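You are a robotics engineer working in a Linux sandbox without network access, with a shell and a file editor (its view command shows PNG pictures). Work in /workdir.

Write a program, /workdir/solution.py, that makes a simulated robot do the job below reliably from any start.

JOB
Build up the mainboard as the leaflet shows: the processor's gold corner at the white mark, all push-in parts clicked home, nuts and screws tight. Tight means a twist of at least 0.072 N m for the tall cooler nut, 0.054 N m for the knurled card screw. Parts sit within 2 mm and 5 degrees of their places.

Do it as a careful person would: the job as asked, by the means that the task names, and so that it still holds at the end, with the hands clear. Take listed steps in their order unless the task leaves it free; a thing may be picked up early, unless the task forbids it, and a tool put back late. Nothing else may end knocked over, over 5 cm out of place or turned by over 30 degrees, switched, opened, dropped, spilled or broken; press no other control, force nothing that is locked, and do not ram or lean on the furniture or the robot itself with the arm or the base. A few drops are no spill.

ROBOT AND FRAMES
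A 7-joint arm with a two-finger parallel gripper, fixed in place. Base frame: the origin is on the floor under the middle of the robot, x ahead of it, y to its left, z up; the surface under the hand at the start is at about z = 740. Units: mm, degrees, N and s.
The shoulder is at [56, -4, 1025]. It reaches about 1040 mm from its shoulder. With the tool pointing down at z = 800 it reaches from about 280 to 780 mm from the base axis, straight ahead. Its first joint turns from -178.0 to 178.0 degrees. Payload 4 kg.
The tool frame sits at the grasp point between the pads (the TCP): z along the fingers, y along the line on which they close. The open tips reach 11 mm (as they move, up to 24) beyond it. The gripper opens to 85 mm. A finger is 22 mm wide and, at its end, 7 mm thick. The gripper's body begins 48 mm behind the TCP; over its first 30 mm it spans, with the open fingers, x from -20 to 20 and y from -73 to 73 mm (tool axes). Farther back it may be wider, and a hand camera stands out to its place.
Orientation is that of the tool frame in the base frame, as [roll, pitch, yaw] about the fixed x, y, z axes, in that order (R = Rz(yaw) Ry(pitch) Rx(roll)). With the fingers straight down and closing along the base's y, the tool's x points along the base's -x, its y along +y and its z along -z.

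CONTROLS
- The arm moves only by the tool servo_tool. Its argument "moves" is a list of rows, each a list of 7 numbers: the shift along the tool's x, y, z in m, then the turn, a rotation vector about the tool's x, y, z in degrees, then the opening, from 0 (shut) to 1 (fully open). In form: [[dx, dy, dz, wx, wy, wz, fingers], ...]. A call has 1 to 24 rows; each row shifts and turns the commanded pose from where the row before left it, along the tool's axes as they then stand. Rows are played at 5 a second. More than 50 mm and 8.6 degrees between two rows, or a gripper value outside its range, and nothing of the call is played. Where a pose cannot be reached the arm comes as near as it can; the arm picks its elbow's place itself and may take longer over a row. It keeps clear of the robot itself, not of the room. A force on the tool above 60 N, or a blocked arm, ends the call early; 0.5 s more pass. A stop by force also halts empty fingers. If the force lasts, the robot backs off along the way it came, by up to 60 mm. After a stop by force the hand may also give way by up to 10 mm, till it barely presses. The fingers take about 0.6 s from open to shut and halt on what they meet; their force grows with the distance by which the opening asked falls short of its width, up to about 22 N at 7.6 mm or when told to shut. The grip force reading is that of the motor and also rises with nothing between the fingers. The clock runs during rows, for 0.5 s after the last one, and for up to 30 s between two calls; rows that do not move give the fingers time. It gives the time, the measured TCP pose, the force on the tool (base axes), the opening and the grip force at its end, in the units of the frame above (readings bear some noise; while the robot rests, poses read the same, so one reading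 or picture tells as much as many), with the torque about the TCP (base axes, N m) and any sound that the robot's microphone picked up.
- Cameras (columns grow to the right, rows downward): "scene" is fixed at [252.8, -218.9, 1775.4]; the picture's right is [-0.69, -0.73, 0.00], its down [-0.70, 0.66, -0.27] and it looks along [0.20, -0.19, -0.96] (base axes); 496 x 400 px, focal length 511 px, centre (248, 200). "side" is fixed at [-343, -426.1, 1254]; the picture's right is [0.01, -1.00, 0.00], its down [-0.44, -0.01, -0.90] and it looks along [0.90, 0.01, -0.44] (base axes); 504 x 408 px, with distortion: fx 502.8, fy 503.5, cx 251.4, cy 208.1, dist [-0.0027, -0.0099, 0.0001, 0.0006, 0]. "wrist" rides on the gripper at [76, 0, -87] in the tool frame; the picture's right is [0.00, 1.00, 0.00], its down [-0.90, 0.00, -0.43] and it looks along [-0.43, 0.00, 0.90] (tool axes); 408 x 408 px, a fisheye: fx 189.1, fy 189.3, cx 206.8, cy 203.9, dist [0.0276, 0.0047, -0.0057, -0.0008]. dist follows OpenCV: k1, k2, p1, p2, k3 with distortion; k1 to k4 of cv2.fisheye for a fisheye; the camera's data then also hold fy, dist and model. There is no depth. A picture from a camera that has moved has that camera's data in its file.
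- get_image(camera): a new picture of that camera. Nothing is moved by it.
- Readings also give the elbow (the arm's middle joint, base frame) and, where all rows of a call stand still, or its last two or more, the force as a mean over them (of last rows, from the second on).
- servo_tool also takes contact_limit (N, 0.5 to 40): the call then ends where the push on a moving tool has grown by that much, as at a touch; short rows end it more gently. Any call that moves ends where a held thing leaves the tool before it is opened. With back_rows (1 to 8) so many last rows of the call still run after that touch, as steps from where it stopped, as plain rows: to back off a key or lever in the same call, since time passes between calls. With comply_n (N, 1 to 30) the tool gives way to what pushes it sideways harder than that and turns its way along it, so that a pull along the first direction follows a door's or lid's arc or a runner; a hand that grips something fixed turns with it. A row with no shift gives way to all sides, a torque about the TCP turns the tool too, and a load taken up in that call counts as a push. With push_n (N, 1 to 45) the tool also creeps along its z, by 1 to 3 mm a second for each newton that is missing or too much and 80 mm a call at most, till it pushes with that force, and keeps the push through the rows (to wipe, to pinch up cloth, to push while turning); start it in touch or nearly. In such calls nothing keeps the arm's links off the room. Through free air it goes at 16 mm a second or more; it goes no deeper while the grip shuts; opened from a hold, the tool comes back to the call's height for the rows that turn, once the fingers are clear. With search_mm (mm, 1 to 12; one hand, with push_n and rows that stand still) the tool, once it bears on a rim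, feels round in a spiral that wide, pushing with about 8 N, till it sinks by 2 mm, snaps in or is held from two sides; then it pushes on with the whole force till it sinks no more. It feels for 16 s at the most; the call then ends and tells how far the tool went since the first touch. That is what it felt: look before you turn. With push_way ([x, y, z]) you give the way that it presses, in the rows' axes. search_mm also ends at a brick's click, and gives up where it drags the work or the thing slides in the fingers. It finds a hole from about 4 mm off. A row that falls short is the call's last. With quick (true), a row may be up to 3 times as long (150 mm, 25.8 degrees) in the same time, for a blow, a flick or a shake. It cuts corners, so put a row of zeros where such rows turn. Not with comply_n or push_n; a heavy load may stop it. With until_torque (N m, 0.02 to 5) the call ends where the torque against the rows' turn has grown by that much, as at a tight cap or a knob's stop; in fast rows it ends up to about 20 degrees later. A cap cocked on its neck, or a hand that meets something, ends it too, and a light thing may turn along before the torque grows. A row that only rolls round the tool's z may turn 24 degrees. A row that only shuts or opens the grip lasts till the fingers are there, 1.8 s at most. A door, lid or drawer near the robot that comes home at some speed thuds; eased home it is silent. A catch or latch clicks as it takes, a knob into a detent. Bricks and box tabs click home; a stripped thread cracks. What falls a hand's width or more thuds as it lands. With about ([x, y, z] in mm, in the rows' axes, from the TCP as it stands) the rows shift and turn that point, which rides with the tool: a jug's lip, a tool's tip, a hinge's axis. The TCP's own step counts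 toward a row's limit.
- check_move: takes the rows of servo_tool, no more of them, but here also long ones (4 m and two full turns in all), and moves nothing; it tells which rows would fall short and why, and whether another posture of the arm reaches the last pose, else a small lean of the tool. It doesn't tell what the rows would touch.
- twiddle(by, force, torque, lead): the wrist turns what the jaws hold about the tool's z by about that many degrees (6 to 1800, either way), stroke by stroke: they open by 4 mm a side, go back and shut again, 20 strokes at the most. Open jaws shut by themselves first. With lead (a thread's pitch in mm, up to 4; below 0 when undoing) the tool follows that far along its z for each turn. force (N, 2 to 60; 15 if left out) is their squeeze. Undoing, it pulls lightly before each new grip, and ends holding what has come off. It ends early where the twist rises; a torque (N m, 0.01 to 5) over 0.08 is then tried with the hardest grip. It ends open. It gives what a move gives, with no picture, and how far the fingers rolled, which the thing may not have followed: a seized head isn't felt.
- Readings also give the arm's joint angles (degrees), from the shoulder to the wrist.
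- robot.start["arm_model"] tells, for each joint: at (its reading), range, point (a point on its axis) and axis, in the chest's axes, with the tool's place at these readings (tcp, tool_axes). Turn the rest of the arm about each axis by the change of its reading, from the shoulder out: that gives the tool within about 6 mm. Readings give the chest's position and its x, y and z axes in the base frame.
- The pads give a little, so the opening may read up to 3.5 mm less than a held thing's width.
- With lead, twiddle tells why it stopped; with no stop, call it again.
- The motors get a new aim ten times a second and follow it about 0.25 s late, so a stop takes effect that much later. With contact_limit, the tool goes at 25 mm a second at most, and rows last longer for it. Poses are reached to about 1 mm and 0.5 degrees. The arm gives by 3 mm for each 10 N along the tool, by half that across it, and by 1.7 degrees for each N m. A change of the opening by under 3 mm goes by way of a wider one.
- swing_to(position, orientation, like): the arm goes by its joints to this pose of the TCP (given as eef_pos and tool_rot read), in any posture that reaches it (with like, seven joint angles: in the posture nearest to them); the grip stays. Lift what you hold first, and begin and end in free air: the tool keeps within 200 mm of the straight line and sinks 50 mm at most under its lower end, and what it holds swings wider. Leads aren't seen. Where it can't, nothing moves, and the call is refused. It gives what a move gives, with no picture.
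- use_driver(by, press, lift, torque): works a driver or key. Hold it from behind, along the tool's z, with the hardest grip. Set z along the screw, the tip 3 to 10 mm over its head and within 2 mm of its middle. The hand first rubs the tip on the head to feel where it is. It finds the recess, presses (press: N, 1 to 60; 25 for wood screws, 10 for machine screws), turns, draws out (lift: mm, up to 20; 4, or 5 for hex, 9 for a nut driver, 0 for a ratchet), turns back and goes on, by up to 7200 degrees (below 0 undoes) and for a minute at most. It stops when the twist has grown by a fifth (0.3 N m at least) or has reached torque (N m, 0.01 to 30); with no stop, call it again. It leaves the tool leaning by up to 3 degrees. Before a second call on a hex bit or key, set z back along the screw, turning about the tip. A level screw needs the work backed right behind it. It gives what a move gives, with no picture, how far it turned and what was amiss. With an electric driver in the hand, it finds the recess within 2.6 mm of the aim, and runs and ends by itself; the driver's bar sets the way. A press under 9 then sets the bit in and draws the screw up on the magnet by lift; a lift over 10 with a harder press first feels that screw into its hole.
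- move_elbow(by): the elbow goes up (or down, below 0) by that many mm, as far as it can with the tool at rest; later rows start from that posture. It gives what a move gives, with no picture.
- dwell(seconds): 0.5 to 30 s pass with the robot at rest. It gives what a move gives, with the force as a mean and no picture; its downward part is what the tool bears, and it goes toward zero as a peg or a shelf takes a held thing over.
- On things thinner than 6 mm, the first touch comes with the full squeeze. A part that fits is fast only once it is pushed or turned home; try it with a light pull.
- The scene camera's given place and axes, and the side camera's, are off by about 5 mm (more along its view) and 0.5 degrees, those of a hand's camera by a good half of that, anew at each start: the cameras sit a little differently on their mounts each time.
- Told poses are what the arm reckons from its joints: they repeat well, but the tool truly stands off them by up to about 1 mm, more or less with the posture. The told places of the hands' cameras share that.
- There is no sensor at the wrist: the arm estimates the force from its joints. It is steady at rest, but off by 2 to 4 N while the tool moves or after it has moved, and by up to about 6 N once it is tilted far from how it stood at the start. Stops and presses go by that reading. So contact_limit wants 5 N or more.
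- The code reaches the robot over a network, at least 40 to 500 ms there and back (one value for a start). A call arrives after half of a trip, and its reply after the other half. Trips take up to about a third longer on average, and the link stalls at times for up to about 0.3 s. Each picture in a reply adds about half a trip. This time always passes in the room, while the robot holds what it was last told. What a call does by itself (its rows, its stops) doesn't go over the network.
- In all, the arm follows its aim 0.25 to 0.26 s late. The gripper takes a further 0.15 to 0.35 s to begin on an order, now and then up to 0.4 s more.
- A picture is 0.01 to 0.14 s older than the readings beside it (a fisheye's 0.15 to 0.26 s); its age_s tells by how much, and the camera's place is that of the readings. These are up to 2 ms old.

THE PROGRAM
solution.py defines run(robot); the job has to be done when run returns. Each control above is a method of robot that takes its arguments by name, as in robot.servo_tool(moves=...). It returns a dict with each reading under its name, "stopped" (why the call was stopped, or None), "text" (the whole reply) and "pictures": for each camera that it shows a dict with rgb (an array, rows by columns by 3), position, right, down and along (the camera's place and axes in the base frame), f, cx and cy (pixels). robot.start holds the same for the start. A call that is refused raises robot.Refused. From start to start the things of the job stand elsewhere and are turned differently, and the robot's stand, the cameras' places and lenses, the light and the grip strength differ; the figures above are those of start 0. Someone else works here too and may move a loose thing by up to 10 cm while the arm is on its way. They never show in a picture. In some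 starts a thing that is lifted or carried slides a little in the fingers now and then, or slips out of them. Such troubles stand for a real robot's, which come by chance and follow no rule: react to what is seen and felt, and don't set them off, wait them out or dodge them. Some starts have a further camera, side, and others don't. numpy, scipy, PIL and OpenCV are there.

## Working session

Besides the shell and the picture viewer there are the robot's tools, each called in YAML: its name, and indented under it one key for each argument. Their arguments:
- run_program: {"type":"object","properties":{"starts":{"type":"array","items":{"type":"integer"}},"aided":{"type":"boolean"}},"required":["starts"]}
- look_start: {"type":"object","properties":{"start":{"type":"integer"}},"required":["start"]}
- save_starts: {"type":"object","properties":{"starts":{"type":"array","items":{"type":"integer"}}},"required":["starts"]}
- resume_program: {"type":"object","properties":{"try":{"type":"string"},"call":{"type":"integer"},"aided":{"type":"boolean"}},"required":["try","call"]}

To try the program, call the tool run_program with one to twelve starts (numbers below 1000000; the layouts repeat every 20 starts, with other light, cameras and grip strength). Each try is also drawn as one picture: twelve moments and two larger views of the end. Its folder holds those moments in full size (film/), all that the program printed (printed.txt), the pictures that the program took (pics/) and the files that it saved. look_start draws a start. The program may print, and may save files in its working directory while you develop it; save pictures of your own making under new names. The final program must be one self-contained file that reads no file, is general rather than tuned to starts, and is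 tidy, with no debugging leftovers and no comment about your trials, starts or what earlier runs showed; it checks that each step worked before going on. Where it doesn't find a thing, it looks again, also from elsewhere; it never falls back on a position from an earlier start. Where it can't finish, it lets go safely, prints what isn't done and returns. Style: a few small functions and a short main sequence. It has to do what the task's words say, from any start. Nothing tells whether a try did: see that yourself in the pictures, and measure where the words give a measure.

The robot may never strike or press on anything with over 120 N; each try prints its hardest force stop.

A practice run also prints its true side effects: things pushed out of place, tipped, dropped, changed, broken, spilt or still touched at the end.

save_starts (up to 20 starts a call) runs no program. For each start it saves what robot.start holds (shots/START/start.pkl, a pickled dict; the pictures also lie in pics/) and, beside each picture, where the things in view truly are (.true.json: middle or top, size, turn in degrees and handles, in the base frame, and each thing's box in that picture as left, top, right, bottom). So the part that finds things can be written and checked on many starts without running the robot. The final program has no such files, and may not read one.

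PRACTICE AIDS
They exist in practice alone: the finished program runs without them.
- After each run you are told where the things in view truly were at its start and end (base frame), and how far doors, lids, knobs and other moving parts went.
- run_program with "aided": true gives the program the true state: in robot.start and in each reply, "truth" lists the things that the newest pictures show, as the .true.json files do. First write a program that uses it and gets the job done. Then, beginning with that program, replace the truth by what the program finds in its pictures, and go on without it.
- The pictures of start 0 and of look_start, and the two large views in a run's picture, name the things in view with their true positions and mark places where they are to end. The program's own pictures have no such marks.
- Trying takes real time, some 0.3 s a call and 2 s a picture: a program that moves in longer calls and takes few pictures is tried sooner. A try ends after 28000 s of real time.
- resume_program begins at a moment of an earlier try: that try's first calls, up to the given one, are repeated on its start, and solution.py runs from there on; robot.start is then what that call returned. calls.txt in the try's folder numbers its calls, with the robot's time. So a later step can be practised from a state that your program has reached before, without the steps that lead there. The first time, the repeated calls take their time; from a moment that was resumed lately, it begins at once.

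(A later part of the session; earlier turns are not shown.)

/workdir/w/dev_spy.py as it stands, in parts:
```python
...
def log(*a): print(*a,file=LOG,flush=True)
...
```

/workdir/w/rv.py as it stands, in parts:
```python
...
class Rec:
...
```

```bash
cd /workdir
for r in 57 43 46; do echo == $r; tail -8 runs/012_start$r/log.txt | cut -c1-230; done; cd w; python3 - <<'EOF'
from rv import *
for r in (57,43,46):
    R=Rec(f'012_start{r}'); print(R.d['shots'][-1][1]['joint angles'])
EOF
tail -4 ../runs/012_start57/calls.txt | cut -c1-300
```

```text
== 57
   #77 t158 servo_tool 3  [48.7 29.8 54.6] F [0.7 2.  2.1] Tz -0.14 w 63.9 j3 8 
   #78 t160 servo_tool 1 {'contact_limit': 20} [48.5 29.1 74.8] F [0.3 0.6 0.3] Tz -0.07 w 63.9 j3 6 
   #79 t160 servo_tool 1  [48.8 29.1 94.1] F [0.  1.9 0.7] Tz -0.11 w 63.9 j3 3 
   #80 t162 dwell 0  [48.5 29.4 94.4] F [-0.1  2.   0.6] Tz -0.15 w 63.9 j3 3 
   #81 t164 servo_tool 2 {'contact_limit': 6} [48.4 30.2 54.5] F [-0.4  2.7  1.3] Tz -0.08 w 63.9 j3 8 stopped in row 2: contact
   #82 t166 servo_tool 3  [48.1 29.1 54.4] F [0.  2.1 1.9] Tz -0.06 w 76.3 j3 9 
   #83 t167 servo_tool 2  [ 48.8  28.9 119. ] F [-1.   1.9  0.5] Tz 0.12 w 76.3 j3 1 
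cpu 35.01631836
== 43
   #208 t368 servo_tool 3  [-364.2 -258.6    2.5] F [0.4 0.8 1.3] Tz -0.46 w 1.7 j3 1 
   #209 t369 servo_tool 1 {'contact_limit': 20} [-363.8 -258.4   23. ] F [-0.1 -1.5  0.8] Tz -0.27 w 1.7 j3 1 
   #210 t371 servo_tool 6  [-363.5 -258.7  249.3] F [-0.2  0.2 -1.6] Tz -0.34 w 1.7 j3 -0 
   #211 t372 dwell 0  [-363.8 -259.   248.6] F [-0.4 -0.4  0.9] Tz -0.32 w 1.7 j3 -0 
   #212 t383 servo_tool 6 {'contact_limit': 6} [-363.4 -258.6    2.5] F [-0.1  1.   1.4] Tz -0.3 w 1.7 j3 1 
   #213 t384 servo_tool 3  [-363.4 -258.6    2.6] F [-0.1  0.8  2.4] Tz -0.32 w 14.0 j3 1 
   #214 t386 servo_tool 4  [-363.6 -258.6  165.9] F [ 0.2 -1.1  0.6] Tz -0.27 w 14.0 j3 1 
cpu 54.44193474
== 46
   #122 t241 servo_tool 3  [-263.8 -256.4    2.5] F [-0.1  0.7 -0.1] Tz -0.14 w 1.5 j3 1 
   #123 t242 servo_tool 1 {'contact_limit': 20} [-263.8 -256.3   22.6] F [-1.  -0.2 -0.4] Tz -0.05 w 1.5 j3 1 
   #124 t244 servo_tool 5  [-264.2 -256.9  218.5] F [-0.1 -0.4 -0.7] Tz 0.05 w 1.5 j3 1 
   #125 t246 dwell 0  [-264.2 -256.8  217.9] F [-1.3  0.9  0.2] Tz 0.13 w 1.5 j3 1 
   #126 t255 servo_tool 5 {'contact_limit': 6} [-263.6 -256.9    3.5] F [-0.4  0.4 -0.4] Tz -0.09 w 1.5 j3 2 
   #127 t257 servo_tool 3  [-263.6 -256.9    3.7] F [ 0.1 -0.3 -0.1] Tz -0.21 w 14.0 j3 2 
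   #128 t259 servo_tool 4  [-263.9 -256.9  165.4] F [-0.3  0.7  0. ] Tz -0.07 w 14.0 j3 1 
cpu 34.717250499
[-40.3, 38.3, -0.1, 101.9, 56.9, 29.5, 83.1]
[63.2, 82.3, -1.4, 108.6, 52.5, 84.4, 82.3]
[47.1, 82.9, -1.8, 114.2, 70.8, 85.3, 75.1]
80 161.7 s dwell
81 164.4 s servo_tool
82 166.4 s servo_tool
83 167.4 s servo_tool
```

```bash
cd /workdir; grep -v "dwell\|picture" runs/012_start47/log.txt | awk '/^PLAN proc/{c++} c>=1' | grep -v "^   #.*\(swing_to\|servo_tool [0-9]*  \)" | head -32 | cut -c1-200;  grep -h "servo_tool 3  .* w [0-9.]* " runs/012_start47/log.txt | head -12 | cut -c1-110
```

```text
PLAN processor [299.9 -34.9  22.9] up [0.0, -0.0, 1.0] -> seat cost 0.0+0.8+2.9 w30.0 z [0.0, -0.0, -1.0] out 0 [] cpu 0
confirm processor True q0.45 gain0.83 moved [ 0.3 -0.1 -0. ] [ 0.1 -0.  -0.1]
   #71 t153 servo_tool 1 {'contact_limit': 9} [300.2 -35.   45.8] F [-0.8 -0.4  0.6] Tz 0.12 w 41.9 j3 17 
   #74 t158 servo_tool 1 {'contact_limit': 20} [300.6 -34.9  67.1] F [-1.9 -0.8  0.2] Tz -0.09 w 30.7 j3 18 
TROUBLE processor
stock; cpu 41
found processor [56.9 25.5 20.3] [0.11, 0.0, 0.99]
PLAN processor [56.9 25.5 20.3] up [0.11, 0.0, 0.99] -> seat cost 0.0+0.7+2.9 w30.0 z [0.11, -0.01, -0.99] out 0 [] cpu 0
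confirm processor True q0.40 gain1.74 moved [-0.1  0.2  0.7] [-1.8  2.3  0.1]
   #134 t252 servo_tool 1 {'contact_limit': 9} [53.  25.6 43.5] F [-1.5 -1.2  1.3] Tz 0.17 w 42.5 j3 -9 
TROUBLE processor
stock; cpu 49
found processor [58.5 23.8 20.3] [0.1, -0.02, 0.99]
PLAN processor [58.5 23.8 20.3] up [0.1, -0.02, 0.99] -> seat cost 0.0+1.1+2.9 w30.0 z [0.09, -0.05, -0.99] out 0 [] cpu 0
confirm processor True q0.37 gain1.53 moved [-0.8  0.1  0.9] [-0.9  2.8 -0.2]
   #195 t358 servo_tool 1 {'contact_limit': 9} [54.5 25.7 43.8] F [-1.7 -0.9  1.3] Tz 0.22 w 41.9 j3 -9 
TROUBLE processor
stock; cpu 57
found processor [60.7 28.1 20.8] [0.11, 0.02, 0.99]
PLAN processor [60.7 28.1 20.8] up [0.11, 0.02, 0.99] -> seat cost 0.0+0.8+2.9 w30.0 z [0.11, -0.02, -0.99] out 0 [] cpu 0
confirm processor True q0.42 gain1.63 moved [-0.4  0.4  0.6] [-1.9  2.9  0.3]
   #254 t457 servo_tool 1 {'contact_limit': 9} [56.7 28.8 44.2] F [-0.7  0.1  1. ] Tz 0.19 w 42.5 j3 -6 
TROUBLE processor
stock; cpu 67
found processor [70.  55.  21.2] [0.02, -0.04, 1.0]
PLAN processor [70.  55.  21.2] up [0.02, -0.04, 1.0] -> seat cost 0.0+0.7+2.9 w30.0 z [0.01, -0.05, -1.0] out 0 [] cpu 0
confirm processor True q0.36 gain1.14 moved [-0.3  0.1  0.1] [ 0.8 -0.9 -0.4]
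   #315 t560 servo_tool 1 {'contact_limit': 9} [70.6 55.9 44.4] F [-1.3 -0.8  0.6] Tz 0.09 w 42.5 j3 -11 
   #318 t565 servo_tool 1 {'contact_limit': 20} [70.4 56.7 64.8] F [-2.9 -0.1  0.4] Tz 0.04 w 31.3 j3 -11 
held processor slide 0.6 [-0.  -0.5 -0.1] [ 0.   0.4 -0.3]
   #322 t569 servo_tool 1 {'contact_limit': 8} [51.3 28.2 47.1] F [-2.2 -0.1  0.9] Tz 0.16 w 31.3 j3 -14 
INSTALL processor seat tool at [51.7 28.4 42.3] z [0.01, 0.0, -1.0]
   #73 t156 servo_tool 3  [300.3 -34.9  46.7] F [-0.7 -1.2  0.5] Tz 0.11 w 30.7 j3 17 
   #79 t164 servo_tool 3  [52.3 27.5 65.7] F [-1.6 -1.7  0.3] Tz 0.1 w 12.1 j3 19 
   #136 t256 servo_tool 3  [52.9 27.1 47. ] F [-1.4 -1.5  6.1] Tz 0.09 w 0.0 j3 -9 
   #137 t258 servo_tool 3  [53.  27.  47.2] F [-1.1 -0.6  1.4] Tz 0.08 w 41.9 j3 -9 
   #197 t360 servo_tool 3  [54.5 27.2 47.1] F [ 0.  -1.6  5.5] Tz 0.06 w 0.0 j3 -9 
   #198 t362 servo_tool 3  [54.5 27.2 47.3] F [-0.8 -0.5  0.3] Tz 0.11 w 41.9 j3 -9 
   #256 t460 servo_tool 3  [55.8 30.4 47.7] F [-0.7 -1.1  6.1] Tz 0.17 w 0.0 j3 -6 
   #257 t462 servo_tool 3  [55.9 30.3 47.3] F [-1.7 -0.4  0.8] Tz 0.21 w 42.5 j3 -6 
   #317 t563 servo_tool 3  [70.  56.7 44.8] F [-1.8 -0.2  1.3] Tz 0.11 w 31.3 j3 -11 
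   #328 t593 servo_tool 3  [52.6 29.4 41. ] F [ 0.3 -3.6 -1.9] Tz 0.12 w 41.9 j3 -14 
   #344 t620 servo_tool 3  [ 212.6 -150.8   33.5] F [-2.6  0.2  1.2] Tz 0.03 w 12.1 j3 12 
   #354 t633 servo_tool 3  [ -46.  -102.1   46. ] F [-2.9 -0.6  0.6] Tz 0.06 w 24.5 j3 16 
```

```bash
cd /workdir; cat > w/lg.sh <<'EOF'
#!/bin/bash
# lg.sh RUN_start FROM_REGEX NLINES : brief log
awk "/$2/{c++} c>=${4:-1}" /workdir/runs/*$1/log.txt | grep -v "dwell\|picture" | awk '/^TROUBLE/{skip=1; print} /^found/{skip=0} !skip' | grep -v "^   #.*\(swing_to 0\|servo_tool \([124-9]\|[12][0-9]\)\)  [^a-z]*F[^a-z]*Tz [^a-z]*w [^a-z]*j3 [-0-9]* *$" | sed -E "s/^   #//; s/servo_tool/st/; s/\{'contact_limit': ([0-9]+)\}/cl\1/; s/Tz [-0-9.]+ //; s/ +/ /g; s/; the commanded pose is now the measured one//; s/stopped in row//" | head -$3 | cut -c1-190
EOF
chmod +x w/lg.sh; sed -n '/#74 /,/#79 /p' runs/012_start47/log.txt | cut -c1-200; w/lg.sh 012_start55 "^PLAN graph" 26
```

```text
   #74 t158 servo_tool 1 {'contact_limit': 20} [300.6 -34.9  67.1] F [-1.9 -0.8  0.2] Tz -0.09 w 30.7 j3 18 
   #75 t160 servo_tool 8  [51.8 27.7 65.8] F [-2.2 -1.6 -1.7] Tz 0.14 w 30.7 j3 18 
   #76 t161 dwell 0  [52.3 27.6 65.7] F [-1.9 -1.5 -0.3] Tz 0.1 w 0.0 j3 19 
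   #77 picture 20
   #78 t163 dwell 0  [52.3 27.6 65.7] F [-1.8 -1.6 -0.3] Tz 0.11 w 0.0 j3 19 
   #79 t164 servo_tool 3  [52.3 27.5 65.7] F [-1.6 -1.7  0.3] Tz 0.1 w 12.1 j3 19 
PLAN graphics card [-102.7 -121.6 17.8] up [0.11, -0.99, -0.11] -> [ 486. -209.3 7.8] cost 2.0+0.3+0.3 w64.5 z [0.39, -0.41, -0.82] out 0 [] cpu 3
confirm graphics card True q0.37 gain3.93 moved [-3. 1.2 -3.1] [ 7.6 -2. -0. ]
PLAN graphics card [-105.6 -120.4 16.1] up [0.11, -0.99, 0.02] -> [ 477.3 -209.3 7.8] cost 2.0+0.8+0.3 w64.5 z [0.29, -0.47, -0.83] out 0 [] cpu 2
confirm graphics card True q0.52 gain4.10 moved [ 1. -1.5 -3.4] [-1.4 1. 0.7]
PLAN graphics card [-104.6 -121.9 14.6] up [0.1, -0.99, -0.0] -> [ 485.8 -209.3 7.8] cost 2.0+1.1+0.3 w64.5 z [0.32, -0.46, -0.83] out 0 [] cpu 3
114 t296 st 3 [-106.9 -110.5 93.8] F [-1. -0.6 0.6] w 77.3 j3 3 
confirm graphics card True q0.55 gain4.22 moved [ 0.1 -0.3 -2.4] [ 0.2 -0.1 0.1]
120 t305 st 1 cl9 [ -95.7 -127.3 32.8] F [ 1. -1.2 0.6] w 77.3 j3 4 
122 t308 st 3 [ -95.7 -127. 33. ] F [ 0.3 -0.8 0.6] w 64.1 j3 4 
123 t310 st 1 cl20 [ -95.8 -126. 53.2] F [ 0.2 -1.1 -1.6] w 64.1 j3 4 
held graphics card slide 2.9 [-0.2 -1.3 2.4] [ 0.2 3. -0.1]
127 t318 st 3 [ 492.6 -203.5 56.3] F [1.4 0.7 0.8] w 64.1 j3 14 
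held graphics card slide 1.9 [-0.3 -0.4 -1.3] [-0.4 0.6 0. ]
130 t321 st 1 cl8 [ 493.3 -203.1 36.9] F [1.5 0. 1.7] w 64.1 j3 16 
132 t324 st 1 cl6 [ 493.2 -203.2 29.9] F [ 0.9 -0.3 0.5] w 64.1 j3 17 
133 t326 st 3 [ 493.2 -202.9 30.4] F [ 0.9 -0.7 1.2] w 76.3 j3 17 
confirm graphics card True q0.37 gain4.28 moved [ 0.5 4.1 -4.9] [-0.4 0.6 0.7]
PLAN coin cell [255.8 -51.9 22.5] up [-0.0, 0.0, 1.0] -> seat cost 0.0+0.4+2.2 w20.0 z [-0.0, 0.0, -1.0] out 0 [] cpu 0
confirm coin cell True q0.52 gain-0.18 moved [ 5.2 -0.7 -0.4] [-0.2 0.2 -0. ]
PLAN coin cell [261. -52.6 22.1] up [0.0, 0.0, 1.0] -> seat cost 0.0+0.4+2.2 w20.0 z [0.0, 0.0, -1.0] out 0 [] cpu 0
confirm coin cell True q0.44 gain0.53 moved [-4.9 0.6 -0. ] [ 0. -0. -0.]
PLAN coin cell [256.1 -52. 22.1] up [0.0, 0.0, 1.0] -> seat cost 0.0+0.5+2.2 w20.0 z [0.0, 0.0, -1.0] out 0 [] cpu 0
151 t366 st 3 [255.7 -52. 109.6] F [-0.7 -0.8 0.1] w 32.4 j3 -8 
confirm coin cell True q0.47 gain1.55 moved [-0.2 -0.4 -0.1] [0. 0. 0.]
157 t375 st 1 cl9 [255.5 -52.4 44.2] F [ 0.6 -0.7 1.7] w 32.4 j3 -7 
159 t378 st 3 [255.5 -52.3 44.3] F [ 0.3 -0.2 1.3] w 19.9 j3 -7 
```

```bash
cd /workdir; w/lg.sh 012_start40 "^PLAN net" 34; echo; w/lg.sh 012_start50 "^PLAN graph" 30
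```

```text
PLAN network card [ -15.1 -142.5 19.6] up [-0.02, 1.0, 0.07] -> [ 438.7 -209.9 8.2] cost 1.0+0.3+0.3 w16.1 z [0.02, 0.07, -1.0] out 0 [] cpu 1
confirm network card True q0.40 gain3.37 moved [ 0.5 -0. 0.1] [ 0.5 0.2 -0.1]
91 t192 st 1 cl9 [ -36.7 -143.1 40.8] F [-1.2 1.8 -0.7] w 28.4 j3 -20 
94 t197 st 3 [ -35.7 -142.7 41.3] F [-2.6 1.5 -0.2] w 16.1 j3 -20 
95 t198 st 1 cl20 [ -35.7 -142.6 42.9] F [-3.2 0.8 -2.1] w 16.5 j3 -20  1: contact
96 t200 st 2 [ -36.2 -140.3 93.4] F [-2.2 1.8 -0.1] w 0.0 j3 -24  2: the held thing left the tool
98 t203 st 3 [ -36.2 -140.1 93.2] F [-1.9 0.7 -0.3] w 12.1 j3 -24 
TROUBLE network card
found network card [ -15.1 -142.2 22.2] [-0.04, 1.0, 0.06]
PLAN network card [ -15.1 -142.2 22.2] up [-0.04, 1.0, 0.06] -> [ 439.3 -209.9 8.2] cost 1.0+0.3+0.3 w16.1 z [0.04, 0.06, -1.0] out 0 [] cpu 1
confirm network card True q0.37 gain3.27 moved [ 0.1 -0.1 0. ] [0.6 0.7 0.2]
151 t306 st 1 cl9 [ -37.7 -142.9 42.6] F [-0.1 0.9 0.7] w 28.4 j3 -14 
154 t310 st 3 [ -36.9 -142.2 42.6] F [-1.6 2.6 2.4] w 16.1 j3 -14 
155 t312 st 1 cl20 [ -36.7 -142.1 44.1] F [-2.5 0.3 -1.7] w 16.1 j3 -14  1: contact
156 t314 st 24 [ -35.1 -139.9 92.6] F [-2.1 0.4 -1.4] w 0.0 j3 -17  4: the held thing left the tool
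158 t317 st 3 [ -36.5 -140.4 92.3] F [-1.6 -0.4 -0.1] w 12.1 j3 -17 
TROUBLE network card
found network card [ -13.4 -139.1 24.3] [-0.06, 1.0, 0.03]
PLAN network card [ -13.4 -139.1 24.3] up [-0.06, 1.0, 0.03] -> [ 440.2 -209.9 8.2] cost 1.0+0.3+0.3 w16.1 z [0.06, 0.04, -1.0] out 0 [] cpu 1
confirm network card True q0.38 gain3.01 moved [ 0.1 -0.2 -0.2] [1.1 1.4 0.1]
208 t412 st 1 cl9 [ -35.2 -140.4 43.7] F [-2.2 0.8 1.8] w 27.9 j3 -35 
210 t415 st 3 [ -35.3 -139.8 44. ] F [-1.4 0.8 1. ] w 16.1 j3 -35 
211 t417 st 1 cl20 [ -35.5 -139.7 45.2] F [-1.4 0. -2.8] w 16.1 j3 -35  1: contact
212 t418 st 2 [ -36.5 -137.2 93.4] F [-3.3 1.1 -1. ] w 0.0 j3 -39  2: the held thing left the tool
214 t422 st 3 [ -36.4 -137.4 93.3] F [-3. 0.5 -0.3] w 12.1 j3 -39 
TROUBLE network card
found network card [ -12.4 -137.7 24.4] [-0.07, 1.0, 0.04]
PLAN network card [ -12.4 -137.7 24.4] up [-0.07, 1.0, 0.04] -> [ 439. -209.9 8.2] cost 1.0+0.3+0.3 w16.1 z [0.06, 0.04, -1.0] out 0 [] cpu 1
confirm network card True q0.40 gain3.08 moved [0.3 0.3 0.2] [1.1 2. 0.1]
265 t522 st 1 cl9 [ -35.2 -138.5 44.2] F [-2.9 -0.9 1.7] w 27.9 j3 -35 
268 t526 st 3 [ -34.3 -139.1 44.3] F [-4.1 -1.2 0.2] w 16.1 j3 -35 
269 t528 st 1 cl20 [ -34.3 -138.7 45.8] F [-3.7 1.3 -2.9] w 16.1 j3 -35  1: contact
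270 t529 st 2 [ -35.6 -137.9 93. ] F [-2.7 1.6 -0.5] w 0.0 j3 -39  2: the held thing left the tool
272 t532 st 3 [ -35.3 -137.9 93. ] F [-1.8 1.2 -0.5] w 12.1 j3 -39 

PLAN graphics card [-123.4 112. 29.5] up [0.13, -0.78, 0.62] -> [ 352.8 -211.3 7.7] cost 11.5+1.6+1.5 w58.9 z [-0.3, 0.12, -0.95] out 22 [] cpu 3
confirm graphics card True q0.35 gain4.55 moved [0. 0.1 0.4] [ 0.5 -0.8 -0.1]
128 t256 st 1 cl9 [-148.1 89.9 34.8] F [-0.2 0.7 1.6] w 70.8 j3 -2 
131 t260 st 3 [-148.1 91.2 35. ] F [ 2.8 -0.2 2.7] w 60.8 j3 -2 
132 t261 st 1 cl20 [-148.2 91.4 35.2] F [ 1.7 -0.1 0.7] w 60.8 j3 -1 
133 t262 st 1 cl20 [-149.4 91.3 36.1] F [ 0.5 -1.4 -0.1] w 60.8 j3 0 
134 t263 st 1 cl20 [-149.6 91.1 37.5] F [ 1.6 -1.6 -0.8] w 60.8 j3 -0 
135 t265 st 1 cl20 [-148.1 94. 49.3] F [ 0. 2.6 16.4] w 43.2 j3 2 
136 t266 st 1 cl20 [-148.1 94.4 49.1] F [ 0.1 3.2 28. ] w 43.2 j3 2 
137 t267 st 1 cl20 [-148.6 95.3 48.6] F [-0.3 4.8 37.3] w 43.2 j3 4 
138 t268 st 1 cl20 [-148.3 93.4 49.6] F [ 8.2 4.9 42.4] w 43.2 j3 1 
139 t269 st 1 cl20 [-147.8 92.8 49.6] F [15.5 8.2 44.5] w 43.6 j3 1 
140 t271 st 1 cl20 [-138.8 93.6 35.1] F [26.4 0.2 23.4] w 64.4 j3 2 
141 t272 st 1 cl20 [-139.7 94. 40.9] F [2.9 1. 2.3] w 54.0 j3 3  1: the held thing left the tool
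143 t274 st 1 cl6 [-139. 95.9 54.5] F [-3.8 1.1 12.4] w 37.6 j3 5  1: contact
144 t277 st 3 [-138.2 96.3 58.8] F [ 0.4 -0.5 0.3] w 49.6 j3 5 
TROUBLE graphics card
found graphics card [-114.9 117.5 49.1] [0.25, -0.78, 0.58]
PLAN graphics card [-114.9 117.5 49.1] up [0.25, -0.78, 0.58] -> [ 301.2 -211.3 7.7] cost 3.8+0.5+2.3 w64.5 z [-0.1, 0.62, -0.78] out 12 [] cpu 3
confirm graphics card False q0.05 gain3.58 moved [0. 0. 0.] [-0. 0. -0.]
200 t371 st 1 cl9 [-158.5 77.2 46.1] F [-1.5 -1.6 1.1] w 76.4 j3 0 
203 t376 st 3 [-159.7 78.5 50.5] F [0. 0.8 7.2] w 0.0 j3 -1 
204 t378 st 3 [-159.9 78.8 50.3] F [-1.6 -0.2 0.6] w 77.2 j3 -1 
TROUBLE graphics card
found graphics card [-114.7 117.6 48.3] [0.24, -0.78, 0.57]
PLAN graphics card [-114.7 117.6 48.3] up [0.24, -0.78, 0.57] -> [ 304.5 -211.3 7.7] cost 3.8+0.7+2.3 w64.5 z [-0.09, 0.61, -0.78] out 7 [] cpu 3
confirm graphics card False q0.07 gain3.63 moved [0. 0. 0.] [-0. 0. -0.]
264 t481 st 1 cl9 [-159.2 78.8 47. ] F [-0.8 -0.8 1.5] w 77.2 j3 1 
266 t484 st 3 [-160.2 78.3 50.2] F [-1.4 1.8 5. ] w 0.0 j3 1 
267 t486 st 3 [-160.3 78.3 49.8] F [-0.8 -0.6 1. ] w 77.2 j3 1 
```

```bash
cd /workdir; wc -l src/*.py; ls w runs | head -100
```

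```text
  227 src/a_geometry.py
  130 src/b_shapes.py
  121 src/b_with_kinds.py
  265 src/c_vision.py
  135 src/d_arm.py
  162 src/e_world.py
  150 src/f_find.py
  166 src/g_plan.py
  196 src/h_act.py
 1552 total
runs:
002_start1
003_start0
004_start0
005_start0
006_start0
007_start0
008_start0
008_start6
009_start1
009_start10
009_start2
009_start3
009_start4
009_start5
009_start7
009_start8
009_start9
010_start11
010_start12
010_start13
010_start14
010_start15
010_start16
010_start17
010_start18
010_start19
010_start20
010_start26
011_start24
011_start25
012_start40
012_start41
012_start42
012_start43
012_start45
012_start46
012_start47
012_start49
012_start50
012_start53
012_start55
012_start57

w:
ba.py
build.py
c1.py
c2.py
c3.py
c4.py
cal20.pkl
cam.py
cards0.pkl
cols.pkl
dev_layout.py
dev_spy.py
dev_survey.py
dev_x1.py
dev_x2.py
e1.py
ed.py
f1.py
f2.py
f3.py
f4.py
fake.py
found.pkl
g1.py
g2.py
leaf.py
leaf0.png
leaf1.png
leaf2.png
lg.sh
lib.py
lst.py
m1.py
m2.py
m3.py
m4.py
m5.py
m6.py
m7.py
mos.py
mv.py
p1.py
p2.py
pl.py
ref.pkl
ref.py
rv.py
s0.py
sheet.py
sheet_scene_0.png
sheet_scene_12.png
sheet_scene_18.png
sheet_scene_6.png
sheet_side_0.png
sheet_side_12.png
```

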